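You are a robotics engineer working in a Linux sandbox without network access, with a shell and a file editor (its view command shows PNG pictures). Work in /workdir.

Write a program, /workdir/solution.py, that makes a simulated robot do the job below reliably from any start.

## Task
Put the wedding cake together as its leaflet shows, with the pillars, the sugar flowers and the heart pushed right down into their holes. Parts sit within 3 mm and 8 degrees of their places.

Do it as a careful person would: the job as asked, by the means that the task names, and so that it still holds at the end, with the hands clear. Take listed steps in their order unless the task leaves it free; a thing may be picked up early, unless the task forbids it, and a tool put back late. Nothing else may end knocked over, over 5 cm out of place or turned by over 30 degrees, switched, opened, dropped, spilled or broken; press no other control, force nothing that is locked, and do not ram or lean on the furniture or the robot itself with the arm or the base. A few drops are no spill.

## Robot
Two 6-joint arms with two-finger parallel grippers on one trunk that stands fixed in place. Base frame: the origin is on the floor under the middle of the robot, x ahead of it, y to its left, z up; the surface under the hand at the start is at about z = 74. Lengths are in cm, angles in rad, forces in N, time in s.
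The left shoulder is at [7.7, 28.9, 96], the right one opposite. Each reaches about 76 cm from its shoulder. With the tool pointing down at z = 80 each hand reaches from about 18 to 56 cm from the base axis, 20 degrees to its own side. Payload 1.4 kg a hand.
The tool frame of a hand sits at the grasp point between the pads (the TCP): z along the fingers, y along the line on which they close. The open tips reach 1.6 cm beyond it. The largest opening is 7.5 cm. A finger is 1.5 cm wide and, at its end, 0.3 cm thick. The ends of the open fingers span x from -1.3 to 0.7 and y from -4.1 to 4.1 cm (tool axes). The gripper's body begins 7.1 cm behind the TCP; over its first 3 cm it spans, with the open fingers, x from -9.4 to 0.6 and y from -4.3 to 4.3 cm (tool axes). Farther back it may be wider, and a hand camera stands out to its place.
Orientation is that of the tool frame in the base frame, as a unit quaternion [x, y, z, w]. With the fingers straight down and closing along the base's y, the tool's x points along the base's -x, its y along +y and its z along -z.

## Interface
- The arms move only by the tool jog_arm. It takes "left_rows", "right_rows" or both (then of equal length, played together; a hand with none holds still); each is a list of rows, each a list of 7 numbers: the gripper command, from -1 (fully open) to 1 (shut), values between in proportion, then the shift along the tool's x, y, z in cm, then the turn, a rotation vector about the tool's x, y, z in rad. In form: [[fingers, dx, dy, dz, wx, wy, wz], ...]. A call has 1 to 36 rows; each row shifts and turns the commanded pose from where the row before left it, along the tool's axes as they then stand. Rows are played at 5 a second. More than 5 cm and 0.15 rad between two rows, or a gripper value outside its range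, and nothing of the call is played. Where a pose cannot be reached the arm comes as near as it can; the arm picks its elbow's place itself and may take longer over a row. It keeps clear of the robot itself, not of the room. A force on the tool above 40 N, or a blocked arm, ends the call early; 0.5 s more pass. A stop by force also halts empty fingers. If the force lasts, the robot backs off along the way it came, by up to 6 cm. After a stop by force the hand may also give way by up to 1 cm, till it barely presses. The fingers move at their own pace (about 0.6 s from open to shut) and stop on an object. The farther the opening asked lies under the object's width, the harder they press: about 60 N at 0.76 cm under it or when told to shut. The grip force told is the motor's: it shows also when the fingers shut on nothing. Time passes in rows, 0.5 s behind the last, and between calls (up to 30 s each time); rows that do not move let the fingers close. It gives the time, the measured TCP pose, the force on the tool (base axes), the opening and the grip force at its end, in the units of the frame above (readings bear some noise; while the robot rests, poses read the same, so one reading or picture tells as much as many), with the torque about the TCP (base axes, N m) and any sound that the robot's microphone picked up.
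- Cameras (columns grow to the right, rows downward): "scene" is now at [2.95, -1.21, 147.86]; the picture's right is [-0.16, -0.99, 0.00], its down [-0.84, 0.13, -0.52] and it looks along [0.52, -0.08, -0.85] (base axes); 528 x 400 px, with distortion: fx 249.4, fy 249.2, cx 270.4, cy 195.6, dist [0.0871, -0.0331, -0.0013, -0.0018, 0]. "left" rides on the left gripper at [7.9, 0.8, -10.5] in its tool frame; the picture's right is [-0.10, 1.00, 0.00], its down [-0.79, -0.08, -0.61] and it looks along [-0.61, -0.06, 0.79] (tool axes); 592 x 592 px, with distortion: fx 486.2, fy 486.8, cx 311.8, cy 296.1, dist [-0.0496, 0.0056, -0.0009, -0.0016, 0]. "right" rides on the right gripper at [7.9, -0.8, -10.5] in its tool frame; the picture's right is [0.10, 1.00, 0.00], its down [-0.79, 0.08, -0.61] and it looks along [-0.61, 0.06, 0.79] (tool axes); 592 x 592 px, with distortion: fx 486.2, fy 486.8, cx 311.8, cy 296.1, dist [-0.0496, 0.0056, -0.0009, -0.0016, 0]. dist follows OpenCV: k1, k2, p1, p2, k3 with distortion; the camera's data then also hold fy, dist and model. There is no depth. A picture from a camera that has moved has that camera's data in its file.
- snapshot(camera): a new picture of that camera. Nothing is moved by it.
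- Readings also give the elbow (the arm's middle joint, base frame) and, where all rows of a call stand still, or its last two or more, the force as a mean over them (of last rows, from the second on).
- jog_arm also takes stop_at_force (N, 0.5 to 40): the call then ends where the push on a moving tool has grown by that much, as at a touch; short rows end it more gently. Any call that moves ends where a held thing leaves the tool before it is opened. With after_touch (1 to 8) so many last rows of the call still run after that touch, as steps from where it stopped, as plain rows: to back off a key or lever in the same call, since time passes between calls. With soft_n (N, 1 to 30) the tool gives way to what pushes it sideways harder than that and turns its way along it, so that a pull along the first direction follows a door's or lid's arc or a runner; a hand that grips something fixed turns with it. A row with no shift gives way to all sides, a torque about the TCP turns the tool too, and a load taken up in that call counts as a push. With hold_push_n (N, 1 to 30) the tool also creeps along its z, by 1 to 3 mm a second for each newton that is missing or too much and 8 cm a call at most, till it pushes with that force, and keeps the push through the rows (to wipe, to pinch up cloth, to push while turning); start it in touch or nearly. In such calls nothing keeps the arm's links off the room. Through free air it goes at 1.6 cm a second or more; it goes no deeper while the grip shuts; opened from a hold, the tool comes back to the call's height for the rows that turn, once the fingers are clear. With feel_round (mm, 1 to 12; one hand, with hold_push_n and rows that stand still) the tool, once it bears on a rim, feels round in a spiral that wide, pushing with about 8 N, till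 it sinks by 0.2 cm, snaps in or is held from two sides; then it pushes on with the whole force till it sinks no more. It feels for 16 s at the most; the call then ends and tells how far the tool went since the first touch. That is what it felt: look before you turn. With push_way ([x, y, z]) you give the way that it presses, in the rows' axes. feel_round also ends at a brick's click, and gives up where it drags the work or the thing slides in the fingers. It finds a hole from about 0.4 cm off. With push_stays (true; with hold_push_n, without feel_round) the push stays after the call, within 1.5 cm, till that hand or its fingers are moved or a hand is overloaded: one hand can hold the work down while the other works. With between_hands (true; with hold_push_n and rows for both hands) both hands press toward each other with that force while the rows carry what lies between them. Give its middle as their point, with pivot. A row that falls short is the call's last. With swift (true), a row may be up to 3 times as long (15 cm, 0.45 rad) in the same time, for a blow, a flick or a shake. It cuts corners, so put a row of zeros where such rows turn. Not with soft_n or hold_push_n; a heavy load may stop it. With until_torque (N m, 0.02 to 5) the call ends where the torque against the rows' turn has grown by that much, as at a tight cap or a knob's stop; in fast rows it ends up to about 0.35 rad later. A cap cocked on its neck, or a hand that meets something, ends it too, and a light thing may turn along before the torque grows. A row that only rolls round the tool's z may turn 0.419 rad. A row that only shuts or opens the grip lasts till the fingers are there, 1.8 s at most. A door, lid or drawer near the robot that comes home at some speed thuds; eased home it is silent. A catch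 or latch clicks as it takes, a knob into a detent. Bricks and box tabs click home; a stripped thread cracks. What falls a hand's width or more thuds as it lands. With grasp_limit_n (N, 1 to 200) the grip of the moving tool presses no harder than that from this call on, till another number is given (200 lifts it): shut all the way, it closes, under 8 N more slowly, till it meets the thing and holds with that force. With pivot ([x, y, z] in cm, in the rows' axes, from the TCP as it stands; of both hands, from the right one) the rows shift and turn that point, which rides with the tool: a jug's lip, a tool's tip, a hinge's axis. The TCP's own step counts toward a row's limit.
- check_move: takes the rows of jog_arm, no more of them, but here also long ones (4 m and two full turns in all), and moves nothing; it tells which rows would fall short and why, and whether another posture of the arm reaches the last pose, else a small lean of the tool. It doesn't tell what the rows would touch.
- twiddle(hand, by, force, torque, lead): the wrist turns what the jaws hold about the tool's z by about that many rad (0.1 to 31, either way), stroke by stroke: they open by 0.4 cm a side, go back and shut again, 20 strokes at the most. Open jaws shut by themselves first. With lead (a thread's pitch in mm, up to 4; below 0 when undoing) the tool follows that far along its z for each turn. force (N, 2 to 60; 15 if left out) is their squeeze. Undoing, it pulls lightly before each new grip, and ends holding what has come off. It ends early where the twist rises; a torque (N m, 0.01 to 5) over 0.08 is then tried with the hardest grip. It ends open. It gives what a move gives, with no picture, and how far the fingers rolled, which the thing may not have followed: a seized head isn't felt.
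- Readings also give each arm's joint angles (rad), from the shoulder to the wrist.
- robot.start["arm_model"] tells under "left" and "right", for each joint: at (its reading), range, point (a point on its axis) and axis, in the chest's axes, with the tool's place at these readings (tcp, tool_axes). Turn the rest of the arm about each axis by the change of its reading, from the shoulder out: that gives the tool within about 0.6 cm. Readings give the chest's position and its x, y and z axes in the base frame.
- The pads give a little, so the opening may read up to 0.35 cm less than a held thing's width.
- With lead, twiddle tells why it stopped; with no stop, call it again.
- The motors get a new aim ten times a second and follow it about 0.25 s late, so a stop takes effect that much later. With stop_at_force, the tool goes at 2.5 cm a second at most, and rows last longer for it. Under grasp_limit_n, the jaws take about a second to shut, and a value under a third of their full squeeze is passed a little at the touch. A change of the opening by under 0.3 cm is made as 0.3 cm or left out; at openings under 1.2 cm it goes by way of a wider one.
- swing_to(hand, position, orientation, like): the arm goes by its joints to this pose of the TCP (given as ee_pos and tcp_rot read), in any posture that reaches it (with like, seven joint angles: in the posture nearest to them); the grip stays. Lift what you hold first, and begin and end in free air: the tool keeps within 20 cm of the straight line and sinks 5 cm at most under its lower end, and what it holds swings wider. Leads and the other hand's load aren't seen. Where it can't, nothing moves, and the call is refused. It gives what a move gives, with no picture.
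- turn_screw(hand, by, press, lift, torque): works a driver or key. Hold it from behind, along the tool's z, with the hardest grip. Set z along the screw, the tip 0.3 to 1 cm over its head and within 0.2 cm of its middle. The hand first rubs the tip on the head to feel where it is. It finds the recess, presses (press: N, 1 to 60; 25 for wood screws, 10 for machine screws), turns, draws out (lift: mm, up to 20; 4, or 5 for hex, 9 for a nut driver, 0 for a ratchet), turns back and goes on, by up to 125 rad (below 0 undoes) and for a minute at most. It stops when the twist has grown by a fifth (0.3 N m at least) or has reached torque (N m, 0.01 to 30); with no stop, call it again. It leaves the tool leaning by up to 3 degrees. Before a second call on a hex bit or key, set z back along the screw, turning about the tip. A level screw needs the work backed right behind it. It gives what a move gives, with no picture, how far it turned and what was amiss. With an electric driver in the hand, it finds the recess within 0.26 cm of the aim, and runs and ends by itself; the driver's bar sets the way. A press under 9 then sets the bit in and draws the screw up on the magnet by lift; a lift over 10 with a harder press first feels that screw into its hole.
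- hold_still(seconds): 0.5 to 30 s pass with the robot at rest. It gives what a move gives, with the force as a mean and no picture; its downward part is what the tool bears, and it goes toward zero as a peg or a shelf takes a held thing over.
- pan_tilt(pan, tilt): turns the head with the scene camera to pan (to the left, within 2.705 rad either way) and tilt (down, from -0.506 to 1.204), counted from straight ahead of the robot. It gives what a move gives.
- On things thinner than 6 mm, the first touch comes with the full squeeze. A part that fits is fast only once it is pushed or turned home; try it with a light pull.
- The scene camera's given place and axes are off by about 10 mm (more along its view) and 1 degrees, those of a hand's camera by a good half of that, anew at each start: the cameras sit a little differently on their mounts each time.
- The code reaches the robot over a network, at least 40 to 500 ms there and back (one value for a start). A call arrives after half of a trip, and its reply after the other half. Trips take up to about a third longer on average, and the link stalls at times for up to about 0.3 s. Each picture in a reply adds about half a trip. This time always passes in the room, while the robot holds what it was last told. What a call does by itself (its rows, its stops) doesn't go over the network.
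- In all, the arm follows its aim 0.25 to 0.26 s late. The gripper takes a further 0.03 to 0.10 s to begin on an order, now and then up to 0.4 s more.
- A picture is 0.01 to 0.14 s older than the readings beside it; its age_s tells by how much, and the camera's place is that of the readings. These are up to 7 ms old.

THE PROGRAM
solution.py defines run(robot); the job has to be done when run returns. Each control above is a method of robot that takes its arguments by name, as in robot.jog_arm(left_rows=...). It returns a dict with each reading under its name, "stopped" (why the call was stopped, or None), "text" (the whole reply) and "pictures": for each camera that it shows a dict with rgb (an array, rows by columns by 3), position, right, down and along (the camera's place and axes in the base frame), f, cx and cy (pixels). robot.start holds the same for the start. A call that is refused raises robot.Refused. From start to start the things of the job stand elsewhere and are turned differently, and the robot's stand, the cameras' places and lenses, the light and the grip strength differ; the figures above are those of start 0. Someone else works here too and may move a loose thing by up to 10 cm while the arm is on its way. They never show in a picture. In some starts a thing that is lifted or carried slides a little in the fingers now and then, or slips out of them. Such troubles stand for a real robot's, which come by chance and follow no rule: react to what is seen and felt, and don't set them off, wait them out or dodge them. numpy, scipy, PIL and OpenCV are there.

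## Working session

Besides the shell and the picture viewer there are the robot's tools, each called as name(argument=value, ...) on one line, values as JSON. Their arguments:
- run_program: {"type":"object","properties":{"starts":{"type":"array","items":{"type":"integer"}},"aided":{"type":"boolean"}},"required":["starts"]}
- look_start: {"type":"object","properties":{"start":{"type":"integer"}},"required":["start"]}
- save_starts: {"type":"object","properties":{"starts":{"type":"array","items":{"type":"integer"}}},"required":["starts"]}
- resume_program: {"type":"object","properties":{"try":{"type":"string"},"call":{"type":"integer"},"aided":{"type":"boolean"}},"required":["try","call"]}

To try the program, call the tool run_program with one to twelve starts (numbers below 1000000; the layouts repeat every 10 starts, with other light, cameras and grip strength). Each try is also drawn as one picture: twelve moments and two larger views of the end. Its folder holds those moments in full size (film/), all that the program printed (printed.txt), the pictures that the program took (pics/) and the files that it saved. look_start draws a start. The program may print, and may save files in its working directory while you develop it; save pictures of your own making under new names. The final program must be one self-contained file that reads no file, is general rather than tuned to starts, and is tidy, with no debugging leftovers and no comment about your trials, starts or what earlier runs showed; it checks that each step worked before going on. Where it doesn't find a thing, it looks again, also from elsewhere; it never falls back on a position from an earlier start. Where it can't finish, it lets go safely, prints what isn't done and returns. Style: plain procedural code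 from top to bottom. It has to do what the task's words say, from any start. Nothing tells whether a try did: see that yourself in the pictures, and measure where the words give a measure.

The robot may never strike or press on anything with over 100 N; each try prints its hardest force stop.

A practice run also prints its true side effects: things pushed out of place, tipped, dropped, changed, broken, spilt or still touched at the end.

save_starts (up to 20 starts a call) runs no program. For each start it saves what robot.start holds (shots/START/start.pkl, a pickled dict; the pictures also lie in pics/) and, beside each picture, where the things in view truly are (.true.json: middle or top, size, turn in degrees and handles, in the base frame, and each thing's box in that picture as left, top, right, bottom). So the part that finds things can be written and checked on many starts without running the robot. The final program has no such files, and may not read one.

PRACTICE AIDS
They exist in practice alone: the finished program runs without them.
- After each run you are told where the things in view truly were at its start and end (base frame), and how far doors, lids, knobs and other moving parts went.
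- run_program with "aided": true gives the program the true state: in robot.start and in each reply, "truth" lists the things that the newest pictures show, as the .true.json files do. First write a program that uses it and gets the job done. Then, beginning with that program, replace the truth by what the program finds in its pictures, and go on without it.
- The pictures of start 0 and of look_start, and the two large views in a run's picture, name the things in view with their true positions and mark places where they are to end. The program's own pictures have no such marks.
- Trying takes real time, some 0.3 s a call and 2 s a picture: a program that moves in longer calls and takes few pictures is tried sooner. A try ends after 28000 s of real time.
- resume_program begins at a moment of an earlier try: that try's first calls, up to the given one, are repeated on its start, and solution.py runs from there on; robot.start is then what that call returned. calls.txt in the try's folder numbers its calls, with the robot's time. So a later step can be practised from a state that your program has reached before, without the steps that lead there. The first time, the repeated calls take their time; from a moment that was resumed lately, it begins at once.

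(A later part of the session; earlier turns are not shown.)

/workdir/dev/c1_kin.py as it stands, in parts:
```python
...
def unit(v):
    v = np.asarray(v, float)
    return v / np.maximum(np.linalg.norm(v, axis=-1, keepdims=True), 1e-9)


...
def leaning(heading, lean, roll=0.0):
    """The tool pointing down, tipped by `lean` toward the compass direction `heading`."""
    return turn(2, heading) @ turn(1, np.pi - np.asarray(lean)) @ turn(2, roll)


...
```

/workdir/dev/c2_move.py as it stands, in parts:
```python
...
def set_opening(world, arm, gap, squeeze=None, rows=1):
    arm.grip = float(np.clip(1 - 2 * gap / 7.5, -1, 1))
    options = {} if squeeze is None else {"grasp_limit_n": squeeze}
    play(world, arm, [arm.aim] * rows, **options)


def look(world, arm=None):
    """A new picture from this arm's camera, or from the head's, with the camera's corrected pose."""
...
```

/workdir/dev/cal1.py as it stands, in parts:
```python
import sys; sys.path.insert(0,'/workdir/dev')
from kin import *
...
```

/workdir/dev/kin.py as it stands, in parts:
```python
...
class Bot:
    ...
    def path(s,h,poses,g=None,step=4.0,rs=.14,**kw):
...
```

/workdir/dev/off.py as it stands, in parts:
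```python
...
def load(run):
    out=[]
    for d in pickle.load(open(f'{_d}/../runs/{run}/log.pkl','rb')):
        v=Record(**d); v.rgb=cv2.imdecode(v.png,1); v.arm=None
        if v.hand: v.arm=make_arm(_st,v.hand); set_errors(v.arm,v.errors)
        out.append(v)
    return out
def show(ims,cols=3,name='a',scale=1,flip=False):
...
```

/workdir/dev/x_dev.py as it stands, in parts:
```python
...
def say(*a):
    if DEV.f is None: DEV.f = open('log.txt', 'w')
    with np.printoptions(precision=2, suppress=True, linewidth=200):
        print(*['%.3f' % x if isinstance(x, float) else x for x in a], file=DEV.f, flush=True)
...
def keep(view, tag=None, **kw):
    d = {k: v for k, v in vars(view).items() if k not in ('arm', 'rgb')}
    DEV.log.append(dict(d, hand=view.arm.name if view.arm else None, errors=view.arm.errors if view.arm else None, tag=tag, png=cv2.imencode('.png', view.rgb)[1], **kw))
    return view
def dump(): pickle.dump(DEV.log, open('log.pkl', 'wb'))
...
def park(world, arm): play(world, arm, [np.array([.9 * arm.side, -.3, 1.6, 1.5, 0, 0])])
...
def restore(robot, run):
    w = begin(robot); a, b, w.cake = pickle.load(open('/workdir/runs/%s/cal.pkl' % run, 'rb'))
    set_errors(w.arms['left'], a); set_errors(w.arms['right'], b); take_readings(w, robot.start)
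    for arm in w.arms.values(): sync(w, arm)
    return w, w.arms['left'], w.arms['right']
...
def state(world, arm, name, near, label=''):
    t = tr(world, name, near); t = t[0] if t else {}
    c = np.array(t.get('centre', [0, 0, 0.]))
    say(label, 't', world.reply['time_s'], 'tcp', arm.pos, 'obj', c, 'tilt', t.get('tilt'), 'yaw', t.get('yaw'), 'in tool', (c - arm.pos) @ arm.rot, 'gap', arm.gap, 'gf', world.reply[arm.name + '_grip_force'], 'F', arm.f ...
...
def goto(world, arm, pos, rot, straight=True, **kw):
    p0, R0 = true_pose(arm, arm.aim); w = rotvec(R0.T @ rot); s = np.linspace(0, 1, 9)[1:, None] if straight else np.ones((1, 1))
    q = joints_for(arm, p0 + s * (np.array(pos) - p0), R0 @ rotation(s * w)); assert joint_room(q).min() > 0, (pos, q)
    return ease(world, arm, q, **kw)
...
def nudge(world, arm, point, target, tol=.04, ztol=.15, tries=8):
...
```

```bash
cd /workdir; cat dev/c3_cal.py dev/x_dev.py dev/off.py
```

```text
# ---------------------------------------------------------------- calibrating on the bottom tier

CAKE_TOP = 82.2


def ring(radius, degrees):
    return radius * np.column_stack([np.cos(np.radians(degrees)), np.sin(np.radians(degrees)), np.zeros(len(degrees))])


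# The bottom tier's holes: six for roses, three for pillars, one for the large rose.
CAKE_HOLES = np.vstack([ring(8.1, [30, 90, 150, 210, 270, 330]), ring(4.6, [0, 120, 240]), [[0, 0, 0]]])
HOLE_WIDTHS = np.array([0.6] * 6 + [1.7] * 3 + [0.6])


def cake_holes(cake):
    return CAKE_HOLES @ turn(2, cake[2]).T + [cake[0], cake[1], CAKE_TOP]


def dark_spots(view):
    """Round dark spots on an even, lighter ground: column, row and area of each."""
    grey = cv2.GaussianBlur(view.rgb.astype(np.float32).mean(2), (0, 0), 0.8)
    ground = cv2.morphologyEx(grey, cv2.MORPH_CLOSE, np.ones((75, 75), np.uint8))
    count, labels, stats, _ = cv2.connectedComponentsWithStats((grey < 0.62 * ground).astype(np.uint8))
    spots = []
    for i in range(1, count):
        x, y, w, h, area = stats[i]
        if area < 15 or max(w, h) > 85 or area < 0.5 * w * h or min(x, y) < 6 \
                or x + w > grey.shape[1] - 6 or y + h > grey.shape[0] - 6:
            continue
        box = np.s_[y - 6:y + h + 6, x - 6:x + w + 6]
        spot = (labels[box] == i).astype(np.uint8)
        near = cv2.dilate(spot, np.ones((7, 7), np.uint8))
        around = grey[box][cv2.dilate(spot, np.ones((13, 13), np.uint8)) > near]
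        level = np.median(around)
        if around.min() < 0.72 * level or level < 45 or grey[box][spot > 0].min() > 0.45 * level:
            continue
        weight = np.clip((0.85 - grey[box] / level) / 0.4, 0, 1) * near
        rows, columns = np.mgrid[box]
        spots.append([(columns * weight).sum() / weight.sum(), (rows * weight).sum() / weight.sum(), weight.sum()])
    return np.array(spots).reshape(-1, 3)


def holes_on_level(view, z, spots=None):
    """The dark spots taken as holes in a level top at height z: pixels, places and widths."""
    spots = dark_spots(view) if spots is None else spots
    if not len(spots):
        return np.zeros((0, 2)), np.zeros((0, 3)), np.zeros(0)
    places = on_level(view, spots[:, :2], z)
    depth = (places - view.pos) @ view.rot[:, 2]
    area = spots[:, 2] * np.abs(depth) ** 3 / abs(view.pos[2] - z) / view.matrix[0, 0] ** 2
    return spots[:, :2], places, 2 * np.sqrt(area / np.pi)


def match_holes(view, holes, widths, reach):
    """Pair the picture's holes with the known ones, which may seem shifted by up to `reach`."""
    pixels, places, seen_widths = holes_on_level(view, holes[0, 2])
    unlike = 99 * (np.abs(np.log(seen_widths[:, None] / widths)) > 0.4)
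    offsets = places[:, None] - holes
    slack = 0.3 + 0.28 * reach
    best, pairs = 0, (pixels[:0], np.zeros(0, int))
    for shift in offsets[norm(offsets) + unlike < reach]:
        misses = norm(offsets - shift) + unlike
        good = misses.min(1) < slack
        score = (1.3 * slack - misses.min(1)[good]).sum()
        if score > best:
            best, pairs = score, (pixels[good], misses.argmin(1)[good])
    return pairs


def find_fingertips(views):
    """The two open fingertips, as the dark points that stay put against the bright cake."""
    grey = np.percentile([view.rgb.mean(2) for view in views], 85, axis=0).astype(np.float32)
    level = (np.median(grey[150:190, 150:450]) + np.percentile(grey[300:420], 10)) / 2
    fine = cv2.resize(grey[150:350], None, fx=4, fy=4)
    _, labels, stats, _ = cv2.connectedComponentsWithStats((fine < level).astype(np.uint8))
    tips = []
    for i in 1 + np.argsort(-stats[1:, 4])[:2]:
        rows, columns = np.nonzero(labels[:, 400:2000] == i)
        if len(rows):
            tips.append([(columns[rows < rows.min() + 12].mean() + 400.5) / 4 - 0.5, rows.min() / 4 + 149.5])
    tips = np.array(sorted(tips))
    if len(tips) < 2 or not 220 < tips[1, 0] - tips[0, 0] < 350 or abs(tips[1, 1] - tips[0, 1]) > 45:
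        return None
    return straighten(views[0], tips)[:, :2]


def calibrate(world):
    """Fit both arms' errors and the cake's place to all sights of the cake's holes so far."""
    arms = [arm for arm in world.arms.values() if arm.sights]
    data = []
    for arm in arms:
        q, heading = (np.array([getattr(sight, key) for sight in arm.sights]) for key in ("q", "heading"))
        which = np.concatenate([np.full(len(sight.holes), i) for i, sight in enumerate(arm.sights)])
        data.append((q, heading, gravity_torque(arm, q), which, np.concatenate([s.holes for s in arm.sights]),
                     np.vstack([sight.rays for sight in arm.sights])))

    def misses(values):
        out = [values[3:], (values[:3] - world.cake_guess) / [4, 4, 0.2]]
        holes = cake_holes(values[:3])
        for arm, part, (q, heading, torque, which, index, rays) in zip(arms, values[3:].reshape(len(arms), -1), data):
            set_errors(arm, part * ERROR_SIZE)
            pos, rot = true_pose(arm, q, heading, torque)
            local = (np.einsum("nji,nj->ni", rot[which], holes[index] - pos[which]) - arm.cam_pos) @ arm.cam_rot
            out.append(486 * (local[:, :2] / local[:, 2:] - rays).ravel())
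            if arm.tips is not None:
                local = (FINGERTIP * [[1, -1, 1], [1, 1, 1]] - arm.cam_pos) @ arm.cam_rot
                out.append(900 * (local[:, :2] / local[:, 2:] - arm.tips).ravel())
        return np.concatenate(out)

    first = np.concatenate([world.cake] + [arm.errors / ERROR_SIZE for arm in arms])
    fit = least_squares(misses, first, loss="soft_l1", f_scale=2.5, max_nfev=25)
    world.cake = fit.x[:3]
    left = misses(fit.x)[len(first):]
    take_readings(world, world.reply)
    return float(np.median(np.abs(left)))


def add_sight(world, view, reach):
    pixels, index = match_holes(view, cake_holes(world.cake), HOLE_WIDTHS, reach)
    if len(set(index)) == len(index) >= 5:
        view.arm.sights.append(Record(q=view.q, heading=view.heading, holes=index,
                                      rays=straighten(view, pixels)[:, :2]))
        return True
    return False


import pickle, time
DEV = Record(log=[], f=None)
def say(*a):
    if DEV.f is None: DEV.f = open('log.txt', 'w')
    with np.printoptions(precision=2, suppress=True, linewidth=200):
        print(*['%.3f' % x if isinstance(x, float) else x for x in a], file=DEV.f, flush=True)
def tr(world, name, near=None):
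    L = [t for t in world.reply.get('truth', []) if t['name'] == name]
    if near is not None: L.sort(key=lambda t: norm(np.array(t['centre']) - near))
    return L
def keep(view, tag=None, **kw):
    d = {k: v for k, v in vars(view).items() if k not in ('arm', 'rgb')}
    DEV.log.append(dict(d, hand=view.arm.name if view.arm else None, errors=view.arm.errors if view.arm else None, tag=tag, png=cv2.imencode('.png', view.rgb)[1], **kw))
    return view
def dump(): pickle.dump(DEV.log, open('log.pkl', 'wb'))
def begin(robot):
    world = Record(robot=robot, arms={h: make_arm(robot.start, h) for h in HANDS})
    take_readings(world, robot.start)
    for arm in world.arms.values(): arm.aim = arm.q
    return world
def park(world, arm): play(world, arm, [np.array([.9 * arm.side, -.3, 1.6, 1.5, 0, 0])])
def line(world, arm, pos, rot, n=None, **kw):
    p0, R0 = true_pose(arm, arm.aim); w = rotvec(R0.T @ rot); pos = np.array(pos, float)
    n = n or int(max(1, np.ceil(norm(pos - p0) / 4), np.ceil(norm(w) / .12))); s = np.arange(1, n + 1)[:, None] / n
    q = joints_for(arm, p0 + s * (pos - p0), R0 @ rotation(s * w))
    assert joint_room(q).min() > 0, (pos, q)
    return play(world, arm, q, **kw)
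def dev_cal(world, arm, count=12):
    rng = np.random.default_rng(1); C = np.array([*world.cake[:2], CAKE_TOP]); views = []; Q = []
    az0 = np.arctan2(*(C - arm.base)[1::-1])
    while len(Q) < 150:
        R = leaning(az0 + rng.uniform(-.9, .9), rng.uniform(-.2, .8), rng.uniform(-.8, .8))
        d = R @ arm.cam_rot @ unit([rng.uniform(-.1, .1), rng.uniform(-.25, -.08), 1])
        cam = C - d * rng.uniform(21, 32); p = cam - R @ arm.cam_pos; q = nominal_joints(arm, p, R)
        if joint_room(q) < .15 or q[2] < .4 or p[2] < 91 or cam[2] < 97 or p[0] < 28 or d[2] > -.55 or (p + R @ [-9.4, 0, -7])[2] < 94: continue
        Q.append(q)
    Q = np.array(Q); ch = [0]
    while len(ch) < count: ch.append(int(norm(Q[:, None] - Q[ch]).min(1).argmax()))
    while ch:
        i = min(ch, key=lambda i: norm(Q[i] - arm.aim)); ch.remove(i)
        play(world, arm, [Q[i]]); v = look(world, arm); add_sight(world, v, 4.5); views.append(v)
    arm.tips = find_fingertips(views); t = time.process_time()
    e = calibrate(world)
    say('cal', arm.name, len(arm.sights), e, world.cake, 'cpu', time.process_time() - t, arm.cam_shift, np.degrees(arm.zero), arm.tips is not None)
def dev_cake(world):
    t = tr(world, 'bottom cake tier')[0]
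    world.cake = np.array([*t['centre'][:2], np.radians(t['yaw'] + 90)]); world.cake_guess = world.cake.copy(); say('true cake', world.cake)
FRICTION = np.array([.005, .021, .015, .015, .016, .02])
def settle(world, arm, pos, rot, point=np.zeros(3), tol=.1, tries=6):
    goal = joints_for(arm, pos, rot)
    for k in range(tries):
        miss = arm.pos + arm.rot @ point - pos - rot @ point
        say('   settle', k, miss, (goal - arm.q) * 1000)
        if norm(miss) < tol: break
        e = goal - arm.q
        play(world, arm, [np.where(np.abs(e) > [.002, .003, .004, .005, .005, .01], goal + np.sign(e) * FRICTION, arm.q)])
def sync(world, arm, q=None):
    q = arm.q.copy() if q is None else q; p, rot = chain(arm, q)[:2]
    r = world.robot.swing_to(hand=arm.name, position=list(map(float, p)), orientation=list(map(float, Rotation.from_matrix(rot).as_quat())))
    arm.aim = q; take_readings(world, r)
def restore(robot, run):
    w = begin(robot); a, b, w.cake = pickle.load(open('/workdir/runs/%s/cal.pkl' % run, 'rb'))
    set_errors(w.arms['left'], a); set_errors(w.arms['right'], b); take_readings(w, robot.start)
    for arm in w.arms.values(): sync(w, arm)
    return w, w.arms['left'], w.arms['right']
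def dither(world, arm, pos, rot):
    g = joints_for(arm, pos, rot); amp = FRICTION * [2.5, 1.6, 1.7, 1.7, 1.7, 1.6]
    play(world, arm, [g + amp * (-1) ** i * a for i, a in enumerate(np.linspace(1.1, .5, 6))] + [g])
def note(world):
    r = world.reply; t = r['text'].split('\n')
    return [x for x in t if not x.startswith(('left_', 'right_', 'chest', 'head pan', 'time_s', 'left joints', 'right joints'))], r['stopped']
def state(world, arm, name, near, label=''):
    t = tr(world, name, near); t = t[0] if t else {}
    c = np.array(t.get('centre', [0, 0, 0.]))
    say(label, 't', world.reply['time_s'], 'tcp', arm.pos, 'obj', c, 'tilt', t.get('tilt'), 'yaw', t.get('yaw'), 'in tool', (c - arm.pos) @ arm.rot, 'gap', arm.gap, 'gf', world.reply[arm.name + '_grip_force'], 'F', arm.force, *note(world))
def ease(world, arm, aims, speed=1.0, still=2, **kw):
    way = np.vstack([arm.aim, spaced(arm, aims, 1.0, .03)]); pos, rot = chain(arm, way)[:2]
    d = np.maximum(norm(np.diff(pos, axis=0)) / 4.5, norm(rotvec(rot[:-1].transpose(0, 2, 1) @ rot[1:])) / .14) + 1e-6
    s = np.r_[0, np.cumsum(d)]; v = [.3, .6]; n = int(np.ceil(s[-1] / speed + 2.2))
    k = np.arange(n); v = np.minimum(1, np.minimum((k + .6) / 2.2, (n - k - .4) / 3)); u = np.cumsum(v) / v.sum() * s[-1]
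    q = np.column_stack([np.interp(u, s, way[:, j]) for j in range(6)])
    return play(world, arm, list(q) + [q[-1]] * still, **kw)
def goto(world, arm, pos, rot, straight=True, **kw):
    p0, R0 = true_pose(arm, arm.aim); w = rotvec(R0.T @ rot); s = np.linspace(0, 1, 9)[1:, None] if straight else np.ones((1, 1))
    q = joints_for(arm, p0 + s * (np.array(pos) - p0), R0 @ rotation(s * w)); assert joint_room(q).min() > 0, (pos, q)
    return ease(world, arm, q, **kw)
def jac(arm, point):
    pos, rot, P, A = chain(arm, arm.q + arm.zero); return np.cross(A, pos + rot @ point - P).T
W0 = np.array([.007, .022, .014, .014, .016, .014])
def nudge(world, arm, point, target, tol=.04, ztol=.15, tries=8):
    for k in range(tries):
        miss = target - arm.pos - arm.rot @ point
        if norm(miss[:2]) < tol and abs(miss[2]) < ztol: break
        J = jac(arm, point); dq = np.zeros(6)
        if abs(miss[2]) > ztol: dq[[1, 3, 4]] = np.linalg.solve(J[:, [1, 3, 4]], miss)
        else: dq[[3, 4]] = np.linalg.solve(J[:2, [3, 4]], miss[:2])
        dq[np.abs(dq) * norm(J.T) < tol / 2] = 0; q = arm.q.copy()
        big = np.abs(dq) > .012
        play(world, arm, [q + np.sign(dq) * W0 + np.where(big, dq * 1.3, 2.2 * dq), q + dq + big * np.sign(dq) * W0 * .8, q + dq])
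    return k, target - arm.pos - arm.rot @ point
import sys,pickle,os
_d=os.path.dirname(os.path.abspath(__file__))
import glob as _g
for _f in sorted(_g.glob(_d+'/c[0-9]*_*.py'))+[_d+'/x_dev.py']: exec(compile(open(_f).read(),_f,'exec'))
np.set_printoptions(precision=2,suppress=True,linewidth=200)
_st=pickle.load(open(_d+'/../shots/0/start.pkl','rb'))
def load(run):
    out=[]
    for d in pickle.load(open(f'{_d}/../runs/{run}/log.pkl','rb')):
        v=Record(**d); v.rgb=cv2.imdecode(v.png,1); v.arm=None
        if v.hand: v.arm=make_arm(_st,v.hand); set_errors(v.arm,v.errors)
        out.append(v)
    return out
def show(ims,cols=3,name='a',scale=1,flip=False):
    ims=[np.ascontiguousarray(i[::-1,::-1]) if flip else i for i in ims]
    H=max(i.shape[0] for i in ims); W=max(i.shape[1] for i in ims)
    ims=[np.pad(i,((0,H-i.shape[0]),(0,W-i.shape[1]),(0,0))) for i in ims]
    while len(ims)%cols: ims.append(ims[0]*0)
    m=np.vstack([np.hstack(ims[i:i+cols]) for i in range(0,len(ims),cols)])
    if scale!=1: m=cv2.resize(m,None,fx=scale,fy=scale,interpolation=cv2.INTER_AREA if scale<1 else cv2.INTER_CUBIC)
    cv2.imwrite(f'{_d}/../v/{name}.png',m[:,:,::-1])
```

```bash
cd /workdir; cat dev/e4.py dev/e5.py; cat mont.py; ls shots/3 shots/3/pics; cat shots/3/pics/*scene*.true.json | head -c 3000; ls v
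```

```text
def run(robot):
    w, L, R = restore(robot, '006_start3')
    rot = leaning(0.1, .45); p = np.array([43., -18, 90])
    play(w, R, [joints_for(R, p, rot)])
    for k in range(5):
        q = R.q.copy(); take_readings(w, robot.hold_still(seconds=.5)); say('settle', (R.q - q) * 1000, (R.q - R.aim) * 1000)
    for js in ([0, 3], [1, 4], [2, 5]):
        m = np.zeros(6); m[js] = 1; out = []
        for s in (1, -1):
            for a in (.8, 1, 1.2, 1.4, 1.6, 1.8, 2.0, 2.3, 2.6, 1.2, 1.4, 1.6):
                q = R.q.copy()
                play(w, R, [q + s * a * m * FRICTION * [1.6, 1, 1, 1, 1, 1], q, q]); out.append([s * a, *((R.q - q)[js] * 1000)])
        with np.printoptions(precision=1, suppress=True, linewidth=250): print('pulse', js, '\n', np.array(out).T, file=DEV.f)
    for js in ([0, 3], [1, 4], [2, 5]):
        m = np.zeros(6); m[js] = 1; out = []; q = R.q.copy()
        for a in np.arange(.008, .05, .003):
            play(w, R, [q + a * m]); out.append([a * 1000, *((R.q - q)[js] * 1000)])
        with np.printoptions(precision=1, suppress=True, linewidth=250): print('ramp', js, '\n', np.array(out).T, file=DEV.f)
        play(w, R, [R.q.copy()])
    # press on the table with shut fingers
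    set_opening(w, R, 0, 20, 3); rot = leaning(0.3, .2); p = np.array([33., -17, 77])
    line(w, R, p + [0, 0, 10], rot); line(w, R, p, rot); dither(w, R, p, rot)
    for dz in np.arange(.5, 7, .5):
        line(w, R, p - [0, 0, dz], rot); r = robot.hold_still(seconds=.5); take_readings(w, r)
        say('press', p[2] - dz, R.pos, R.pos + R.rot @ [.5, 0, 1.6], R.force, np.array(r['right_torque']), (R.aim - R.q) * 1000)
    pos, rot, P, A = chain(R, R.q); say(np.cross(A, pos - P).T)
    line(w, R, p + [0, 0, 10], rot)
def run(robot):
    w, L, R = restore(robot, '006_start3'); G = np.array([0, 0, .7]); holes = cake_holes(w.cake); rng = np.random.default_rng(0)
    name = 'sugar rose'; H = np.array([43.8, -28.0, 78.3]); rot = leaning(0.15, .5); p = H - rot @ G
    goto(w, R, p + [0, 0, 12], rot, False); set_opening(w, R, 4.2); goto(w, R, p, rot); say(nudge(w, R, G, H, .08))
    set_opening(w, R, 0, 200, 3); tip = (np.array([43.8, -28, 74.8]) - R.pos) @ R.rot
    goto(w, R, p + [0, 0, 12], rot); rot = leaning(.5, .5); hole = holes[4]
    goto(w, R, hole - rot @ tip + [0, 0, 2], rot); v = keep(look(w, R)); state(w, R, name, R.pos, 'over')
    px, pl, wd = holes_on_level(v, CAKE_TOP); say(pl - hole, wd)
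    for k in range(48):
        off = np.array([*rng.uniform(-.33, .33, 2), 0]); amp = [0, 1.3, 1.9][k % 3]
        goto(w, R, hole + off - rot @ tip + [0, 0, .5], rot, still=1)
        J = jac(R, tip); drift = J[:, 1] / -J[2, 1]
        n, miss = nudge(w, R, tip, hole + off - .4 * drift, .05)
        t0 = R.pos + R.rot @ tip; land = t0 + drift * (t0[2] - CAKE_TOP) - hole; q = R.q.copy(); rows = []
        if k < 6: keep(look(w, R))
        total = (t0[2] - CAKE_TOP + .55) / -J[2, 1]
        for i in range(10):
            d = np.zeros(6); d[1] = W0[1] + total * min(1, (i + 1) / 4); a = amp * min(1, i / 4) * (i < 9)
            d[3] = a * W0[3] * np.cos(i * 2.2); d[4] = a * W0[4] * np.sin(i * 2.2); rows.append(q + d)
        play(w, R, rows); t1 = R.pos + R.rot @ tip - hole
        say('trial', k, 'amp', amp, 'n', n, 'land', land[:2], 'end', t1, 'F', R.force)
        if k < 6: keep(look(w, R))
        q = R.q.copy(); q[1] -= W0[1] + (.7 - t1[2]) / -J[2, 1]; play(w, R, [q])
    keep(look(w, R)); state(w, R, name, R.pos, 'end'); dump()
import pickle,cv2,numpy as np,sys
ims=[]
for s in range(10):
    st=pickle.load(open(f'shots/{s}/start.pkl','rb'))
    im=st['pictures']['scene']['rgb'][40:300]
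    im=cv2.resize(im,None,fx=1.8,fy=1.8,interpolation=cv2.INTER_CUBIC)
    cv2.putText(im,str(s),(10,30),0,1,(255,255,0),2)
    ims.append(im)
for k,sl in enumerate([ims[:6],ims[6:]]):
    m=np.vstack([np.hstack(sl[i:i+2]) for i in range(0,len(sl),2)])
    cv2.imwrite(f'v/m{k}.png',m[:,:,::-1])
shots/3:
pics
start.pkl

shots/3/pics:
000_left.json
000_left.png
000_left.true.json
000_right.json
000_right.png
000_right.true.json
000_scene.json
000_scene.png
000_scene.true.json
{"time_s": 0.0, "things": [{"name": "bottom cake tier", "centre": [45.5, -5.0, 78.1], "size": [24.0, 24.0, 8.2], "yaw": -90.0, "tilt": 0, "foot_top_z": [74.0, 82.2], "box": [233, 151, 304, 221]}, {"name": "middle cake tier", "centre": [50.0, 17.9, 78.7], "size": [13.8, 13.8, 9.5], "yaw": -71.0, "tilt": 0, "foot_top_z": [74.0, 83.5], "box": [179, 159, 221, 199]}, {"name": "top cake tier", "centre": [31.9, 24.1, 76.6], "size": [5.5, 5.5, 5.2], "yaw": -147.0, "tilt": 0, "foot_top_z": [74.0, 79.2], "box": [162, 219, 188, 243]}, {"name": "cake pillar", "centre": [37.3, 36.9, 80.7], "size": [1.6, 1.6, 12.5], "yaw": -97.0, "tilt": 0, "foot_top_z": [74.5, 87.0], "box": [110, 200, 134, 220]}, {"name": "pillar collar", "centre": [62.3, 21.3, 74.8], "size": [2.7, 2.7, 1.6], "yaw": -114.0, "tilt": 0, "foot_top_z": [74.0, 75.6]}, {"name": "cake pillar", "centre": [43.2, 36.2, 80.7], "size": [1.6, 1.6, 12.5], "yaw": -97.0, "tilt": 0, "foot_top_z": [74.5, 87.0], "box": [117, 181, 140, 202]}, {"name": "pillar collar", "centre": [32.2, 10.3, 74.8], "size": [2.7, 2.7, 1.6], "yaw": 9.0, "tilt": 0, "foot_top_z": [74.0, 75.6], "box": [218, 223, 228, 233]}, {"name": "cake pillar", "centre": [49.2, 35.6, 80.7], "size": [1.6, 1.6, 12.5], "yaw": -97.0, "tilt": 0, "foot_top_z": [74.5, 87.0], "box": [124, 163, 146, 186]}, {"name":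 "pillar collar", "centre": [29.9, 35.9, 74.8], "size": [2.7, 2.7, 1.6], "yaw": 8.0, "tilt": 0, "foot_top_z": [74.0, 75.6], "box": [128, 238, 141, 249]}, {"name": "sugar rose", "centre": [49.6, -43.0, 76.2], "size": [2.8, 2.7, 4.4], "yaw": 149.0, "tilt": 1, "foot_top_z": [74.0, 78.5], "box": [373, 161, 383, 171]}, {"name": "sugar rose", "centre": [50.2, -24.1, 76.2], "size": [2.8, 2.7, 4.4], "yaw": -104.0, "tilt": 2, "foot_top_z": [73.9, 78.5], "box": [318, 163, 327, 174]}, {"name": "sugar rose", "centre": [28.6, -50.0, 75.0], "size": [2.8, 2.7, 4.4], "yaw": -96.0, "tilt": 69, "foot_top_z": [72.5, 77.4], "box": [411, 216, 424, 228]}, {"name": "sugar rose", "centre": [27.5, 4.6, 76.2], "size": [2.8, 2.7, 4.4], "yaw": -7.0, "tilt": 0, "foot_top_z": [74.0, 78.4], "box": [236, 233, 246, 244]}, {"name": "sugar rose", "centre": [32.9, -42.2, 76.1], "size": [2.8, 2.7, 4.4], "yaw": 58.0, "tilt": 140, "foot_top_z": [73.2, 79.1], "box": [388, 206, 396, 216]}, {"name": "sugar rose", "centre": [43.8, -28.0, 77.0], "size": [2.8, 2.7, 4.4], "yaw": -90.0, "tilt": 0, "foot_top_z": [74.8, 79.2], "box": [335, 177, 344, 187]}, {"name": "sugar rosebud", "centre": [28.7, -4.0, 76.1], "size": [2.4, 2.3, 4.1], "yaw": -23.0, "tilt": 2, "foot_top_z": [74.0, 78.2], "box": [266, 228, 274, 236]}]}a.png
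b.png
fing1left.png
fing1right.png
fing3left.png
fing3right.png
fing6left.png
fing6right.png
m0.png
m1.png
```

View /workdir/start0/pics/000_scene.png

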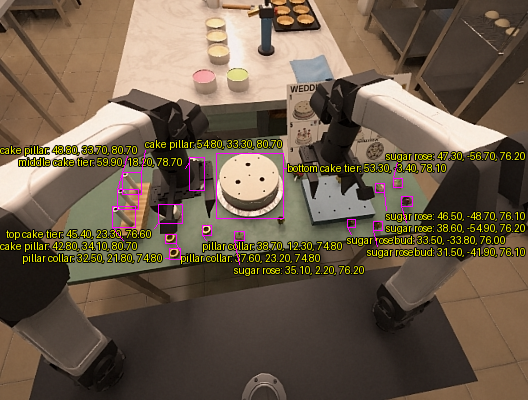

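```bash
cd /workdir; head -20 runs/009_start3/log.txt; cat > /tmp/a.py <<'E'
exec(open('/workdir/dev/off.py').read().replace("os.path.dirname(os.path.abspath(__file__))","'/workdir/dev'"))
V=load('009_start3'); print(len(V))
show([v.rgb[130:430,170:470] for v in V[:12]],4,flip=True,scale=1.3)
E
python3 /tmp/a.py
```

```text
(1, array([-0.01,  0.07,  0.04]))
over t 75.200 tcp [ 44.52 -13.67  88.38] obj [27.5  4.6 76.2] tilt 0 yaw -7.000 in tool [11.42 24.03  7.97] gap 2.670 gf 51.600 F [-3.9 -2.  -0.8] [] None
[[-2.48  4.01  0.  ]
 [-0.08 -0.04  0.  ]
 [-0.21  8.04  0.  ]
 [ 4.39  8.1   0.  ]
 [ 6.77 12.19  0.  ]] [1.68 0.61 0.61 1.7  0.6 ]
trial 0 amp 0 n 7 land [ 0.09 -0.18] end [ 0.16  0.06 -0.26] F [-1.2 -1.6  1.7]
trial 1 amp 1.300 n 7 land [-0.32 -0.32] end [-0.11 -0.24 -0.33] F [-1.4 -1.3  2.6]
trial 2 amp 1.900 n 7 land [0.24 0.2 ] end [ 0.18  0.14 -0.3 ] F [-1.8 -1.1  2.9]
trial 3 amp 0 n 7 land [0.03 0.15] end [-0.02  0.12 -0.34] F [-1.8 -0.3  1.3]
trial 4 amp 1.300 n 3 land [0.05 0.31] end [ 0.    0.24 -0.38] F [-2.8 -0.7  1.2]
trial 5 amp 1.900 n 7 land [ 0.25 -0.39] end [ 0.14 -0.42 -0.38] F [-1.7 -1.   2.7]
trial 6 amp 0 n 7 land [ 0.23 -0.34] end [ 0.12 -0.38 -0.4 ] F [-1.9 -0.2  0.6]
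trial 7 amp 1.300 n 7 land [ 0.11 -0.25] end [-0.   -0.28 -0.41] F [-2.2 -0.8  5. ]
trial 8 amp 1.900 n 2 land [0.24 0.  ] end [ 0.12 -0.03 -0.44] F [-2.3 -1.   1.4]
trial 9 amp 0 n 4 land [-0.12 -0.08] end [-0.22 -0.13 -0.45] F [-2.5 -0.2  4.6]
trial 10 amp 1.300 n 3 land [-0.35 -0.29] end [-0.48 -0.39 -0.48] F [-3.  -0.6  2.5]
trial 11 amp 1.900 n 7 land [0.12 0.04] end [-0.02 -0.02 -0.47] F [-2.7 -0.4  0.7]
trial 12 amp 0 n 3 land [ 0.06 -0.1 ] end [-0.07 -0.2  -0.46] F [-1.  -1.   7.7]
14
```

View /workdir/v/a.png

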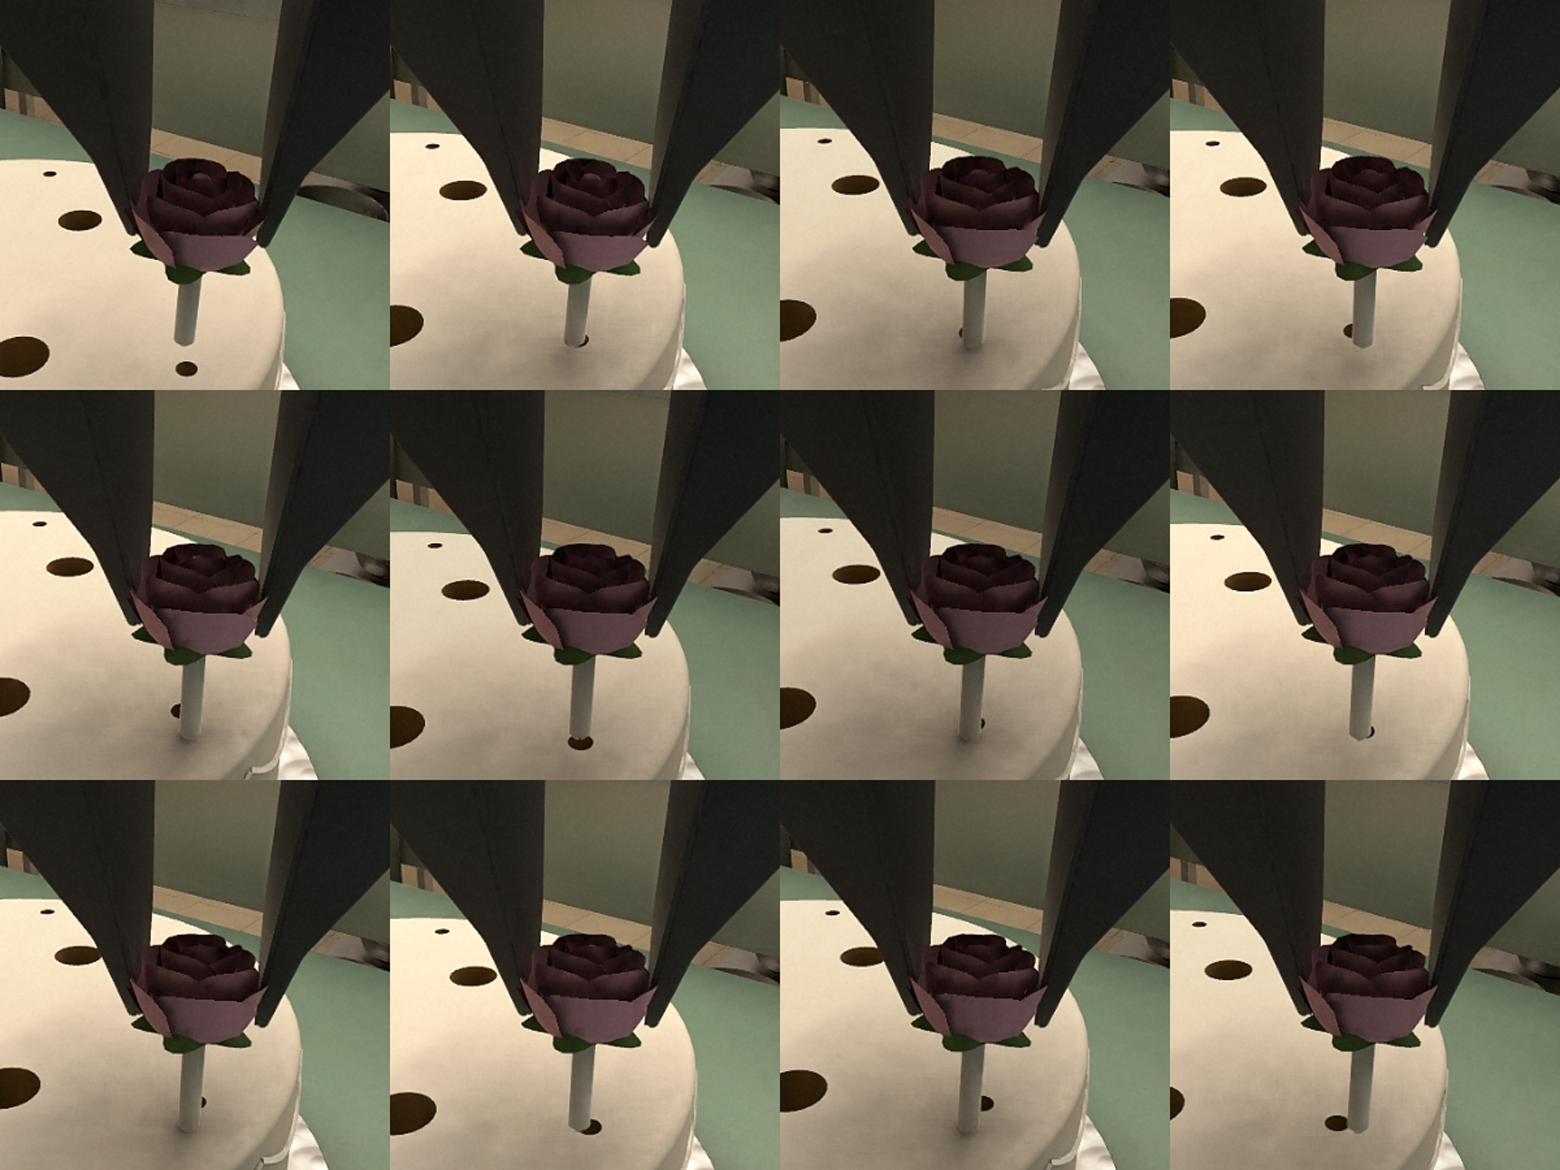

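```bash
cd /workdir; python3 -c "import mujoco" 2>&1 | tail -1; python3 - <<'E'
import json,glob
for s in range(10):
    T={}
    for f in glob.glob(f'shots/{s}/pics/*.true.json')+glob.glob(f'shots/{s+10}/pics/*.true.json'):
        for t in json.load(open(f))['things']:
            T[(t['name'],round(t['centre'][0]),round(t['centre'][1]))]=t
    print(s, '; '.join('%s %s%s'%(k[0].replace('sugar ','').replace('cake ','').replace('pillar collar','col'),k[1:], (' t%d'%t['tilt'] if t['tilt']>5 else '')) for k,t in sorted(T.items())))
E
cat runs/006_start3/log.txt | head -20
```

```text
0 bottom tier (53, -3); pillar (43, 34); pillar (49, 34); pillar (55, 33); middle tier (60, 18); col (32, 22); col (38, 23); col (39, 12); rose (35, 2) t180; rose (39, -55); rose (46, -49) t139; rose (47, -57) t180; rose (56, -38) t69; rose (58, -34) t140; rosebud (32, -42); rosebud (34, -34); top tier (45, 23)
1 bottom tier (46, 5); pillar (40, 42); pillar (46, 42); pillar (52, 42); middle tier (48, 28); col (27, 20); col (28, 30); col (50, 53); rose (29, 7); rose (31, -42); rose (32, -10) t69; rose (35, -38) t180; rose (50, -26) t139; rose (52, -28) t125; rosebud (28, -15); top tier (41, 53)
2 bottom tier (46, -5); pillar (45, 34); pillar (51, 33); middle tier (54, 18); col (28, -13); col (28, 4); col (38, 24); rose (27, -19); rose (28, -42); rose (29, -51) t139; rose (44, -55) t87; rose (44, -50); rose (51, -49) t180; rosebud (27, -38); rosebud (27, -30); rosebud (50, -31); top tier (39, 44)
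3 bottom tier (46, -5); pillar (37, 37); pillar (43, 36); pillar (49, 36); middle tier (50, 18); col (30, 36); col (32, 10); col (62, 21); rose (28, 5); rose (29, -50) t69; rose (33, -42) t140; rose (44, -28); rose (50, -43); rose (50, -24); rosebud (29, -4); top tier (32, 24)
4 bottom tier (58, 1); pillar (54, 40); pillar (60, 41); large rose (38, -41) t87; middle tier (58, 23); col (41, 46); col (43, 17); col (44, 28); rose (36, -24) t87; rose (38, -9); rose (41, -45) t139; rose (50, -47); rose (60, -38); rose (62, -32) t159; rosebud (37, -15); rosebud (38, -31); rosebud (38, -26) t87; top tier (40, 8)
5 bottom tier (40, -5); pillar (27, 24); pillar (33, 24); pillar (39, 24); middle tier (59, 17); col (23, 8); col (30, 45); col (46, 39); rose (21, -45); rose (24, -22); rose (25, -37); rose (34, -35); rose (39, -57) t87; rose (45, -38); rosebud (32, -14) t99; top tier (30, 13)
6 bottom tier (49, 6); pillar (36, 37); pillar (36, 38); pillar (42, 38); pillar (48, 38); middle tier (63, 28); col (30, 13); col (32, 30); col (38, 24); rose (28, -26); rose (28, -14); rose (32, 7); rose (46, -10); rose (48, -36) t87; rose (50, -29) t69; rosebud (31, 0); top tier (50, 24)
7 bottom tier (50, -10); pillar (55, 31); heart topper (50, -40); large rose (34, -17); middle tier (63, 12); col (32, 18); col (34, -11); col (47, 28); rose (31, -47); rose (32, -40); rose (50, -25) t87; rose (54, -52); rose (55, -38); rose (55, -25); rosebud (33, -23); rosebud (35, -52); top tier (41, 17)
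8 bottom tier (46, 0); pillar (48, 41); pillar (54, 39); pillar (60, 38); middle tier (60, 21); col (28, 30); col (29, 14); col (38, 27); rose (27, -36); rose (28, -31); rose (33, -47); rose (39, -45); rose (39, -20); rose (51, -19); rosebud (50, -35); top tier (36, 38)
9 bottom tier (46, 0); pillar (41, 37); pillar (47, 37); pillar (53, 36); middle tier (48, 21); col (28, 43); col (29, 18); col (36, 17); rose (25, -28); rose (28, -10); rose (32, -45) t180; rose (43, -15); rose (50, -24); rose (51, -32) t87; rosebud (28, -2); top tier (46, 46)
true cake [45.5 -5.   0. ]
cal left 12 0.530 [45.38 -5.07  0.01] cpu 0.100 [ 0.01 -0.08  0.78] [ 0.03 -1.08  1.94 -0.96  0.82 -0.88] True
cal right 12 0.629 [45.44 -4.84  0.01] cpu 0.249 [ 0.29 -0.02 -0.48] [ 1.06  2.27  2.67 -1.46  0.98 -3.91] True
rep [ 10.47 -10.44 -11.91  20.53  17.52  19.66]
rep [ 10.62 -12.11 -12.97  24.16  21.23  16.47]
rep [  8.39 -12.74  -7.14  18.53  17.    16.75]
rep [  7.79 -10.87 -10.62  20.8   18.87  15.33]
rep [  4.14 -13.15  -5.12  19.58  13.4   12.5 ]
rep [ 6.64 -8.05 -9.05 14.78 16.53 11.8 ]
rep [ 6.89 -6.89 -8.99 15.92 16.98 13.63]
rep [  8.24  -5.54 -12.25  20.22  17.41  14.53]
rep [  6.63  -7.08 -12.62  19.76  13.57  15.35]
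rep [10.98 -9.11 -8.9  18.77 17.3  18.59]
rep1 [  8.43 -14.82  -6.85  26.49  20.8   20.99]
rep1 [  9.09 -12.6   -3.86  17.5   20.34  15.13]
rep1 [  5.03 -15.15  -1.07  19.38  17.98  17.33]
rep1 [  8.93 -13.22  -5.28  20.37  21.55  18.01]
rep1 [  2.96 -11.69  -7.72  21.1   17.65  14.47]
rep1 [  5.62 -10.2   -7.83  18.21  19.14  16.44]
rep1 [  5.39 -16.48  -9.95  26.42  17.2   16.17]
```

```bash
cd /workdir; cat >> dev/x_dev.py <<'E'
def aim_camera(arm, target, heading, lean, dist, v=-.3):
    R = leaning(heading, lean); d = R @ arm.cam_rot @ unit([0, v, 1])
    return np.array(target) - d * dist - R @ arm.cam_pos, R
def truth_all(world):
    for t in world.reply.get('truth', []): say('    ', t)
E
cat > dev/e6.py <<'E'
def run(robot):
    w, L, R = restore(robot, '006_start3'); G = np.array([0, 0, .7])
    show_at = np.array([44., 16, 97])
    def shots(tag):
        for lean in (1.0, 1.45):
            goto(w, R, *aim_camera(R, show_at, 1.25, lean, 27), False); keep(look(w, R), tag)
        keep(look(w, L), tag)
    # middle tier
    for name, H, gap, lift in (('middle cake tier', [50, 17.9, 82.3], 4, 7.), ('top cake tier', [31.9, 24.1, 77.6], 7.5, 3.), ('cake pillar', [43.2, 36.2, 85], 4, 10.), ('pillar collar', [32.2, 10.3, 75.2], 5, 1.)):
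        H = np.array(H); rot = leaning(-.2 if name != 'cake pillar' else .7, .4); p = H - rot @ G
        goto(w, L, p + [0, 0, 20], rot, False); set_opening(w, L, gap); goto(w, L, p + [0, 0, 7], rot); keep(look(w, L), name)
        goto(w, L, p, rot); say(nudge(w, L, G, H, .1, tries=3)); state(w, L, name, H, 'before')
        set_opening(w, L, 0, 30 if 'top' not in name else 10, 5); state(w, L, name, H, 'gripped'); keep(look(w, L), name)
        goto(w, L, p + [0, 0, 22], rot); state(w, L, name, L.pos, 'lifted'); say(L.q - L.aim)
        rot2 = leaning(-.3, .4)
        goto(w, L, show_at + [0, 0, lift] - rot2 @ G, rot2); shots(name); state(w, L, name, L.pos, 'shown')
        goto(w, L, p + [0, 0, 22], rot); goto(w, L, p + [0, 0, 5], rot); nudge(w, L, G, H + [0, 0, 5], .1, tries=3); goto(w, L, p, rot, speed=.3); state(w, L, name, H, 'down')
        set_opening(w, L, gap, rows=3); goto(w, L, p + [0, 0, 20], rot); state(w, L, name, H, 'released'); dump()
    park(w, L)
    goto(w, R, *aim_camera(R, [50, -35, 80], -.1, .4, 30), False); keep(look(w, R), 'block'); truth_all(w)
    goto(w, R, *aim_camera(R, [60, -35, 90], -.1, .7, 32, -.1), False); keep(look(w, R), 'leaflet'); dump()
E
./mk dev/c1_kin.py dev/c2_move.py dev/c3_cal.py dev/x_dev.py dev/e6.py
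```

```text
(no output)
```

resume_program(try="runs/006_start3", call=52, aided=true)

```text
start 3: the program ran to its end; ended at 233 s after 105 calls; force stops 0; side effects: none; picture: runs/010_start3/film.png
truly, at the start (base frame, cm): bottom cake tier middle [45.5, -5.0, 78.1], turned -90.0 degrees; middle cake tier middle [50.0, 17.9, 78.7], turned -71.0 degrees; top cake tier middle [31.9, 24.1, 76.6], turned -147.0 degrees; cake pillar middle [37.3, 36.9, 80.7], turned -97.0 degrees; pillar collar middle [62.3, 21.3, 74.8], turned -114.0 degrees; cake pillar middle [43.2, 36.2, 80.7], turned -97.0 degrees; pillar collar middle [32.2, 10.3, 74.8], turned 9.0 degrees; cake pillar middle [49.2, 35.6, 80.7], turned -97.0 degrees; pillar collar middle [29.9, 35.9, 74.8], turned 8.0 degrees; sugar rose middle [49.6, -43.0, 76.2], turned 149.0 degrees; sugar rose middle [50.2, -24.1, 76.2], turned -104.0 degrees; sugar rose middle [28.6, -50.0, 75.0], turned -96.0 degrees; sugar rose middle [27.5, 4.6, 76.2], turned -7.0 degrees; sugar rose middle [32.9, -42.2, 76.1], turned 58.0 degrees; sugar rose middle [43.8, -28.0, 77.0], turned -90.0 degrees; sugar rosebud middle [28.7, -4.0, 76.1], turned -23.0 degrees
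truly, at the end (base frame, cm): bottom cake tier middle [45.5, -5.0, 78.1], turned -90.0 degrees; middle cake tier middle [43.7, 23.1, 78.7], turned -68.0 degrees; top cake tier middle [31.9, 23.9, 76.6], turned -148.0 degrees; cake pillar middle [37.3, 36.9, 80.7], turned -97.0 degrees; pillar collar middle [62.3, 21.3, 74.8], turned -114.0 degrees; cake pillar middle [43.4, 36.3, 80.8], turned -108.0 degrees; pillar collar middle [32.2, 10.3, 74.8], turned 9.0 degrees; cake pillar middle [49.2, 35.5, 80.7], turned -97.0 degrees; pillar collar middle [29.9, 35.9, 74.8], turned 8.0 degrees; sugar rose middle [49.6, -43.0, 76.2], turned 149.0 degrees; sugar rose middle [50.2, -24.1, 76.2], turned -104.0 degrees; sugar rose middle [28.6, -50.0, 75.0], turned -96.0 degrees; sugar rose middle [27.5, 4.6, 76.2], turned -7.0 degrees; sugar rose middle [32.9, -42.2, 76.1], turned 58.0 degrees; sugar rose middle [43.8, -28.0, 77.0], turned -90.0 degrees; sugar rosebud middle [28.7, -4.0, 76.1], turned -23.0 degrees
```

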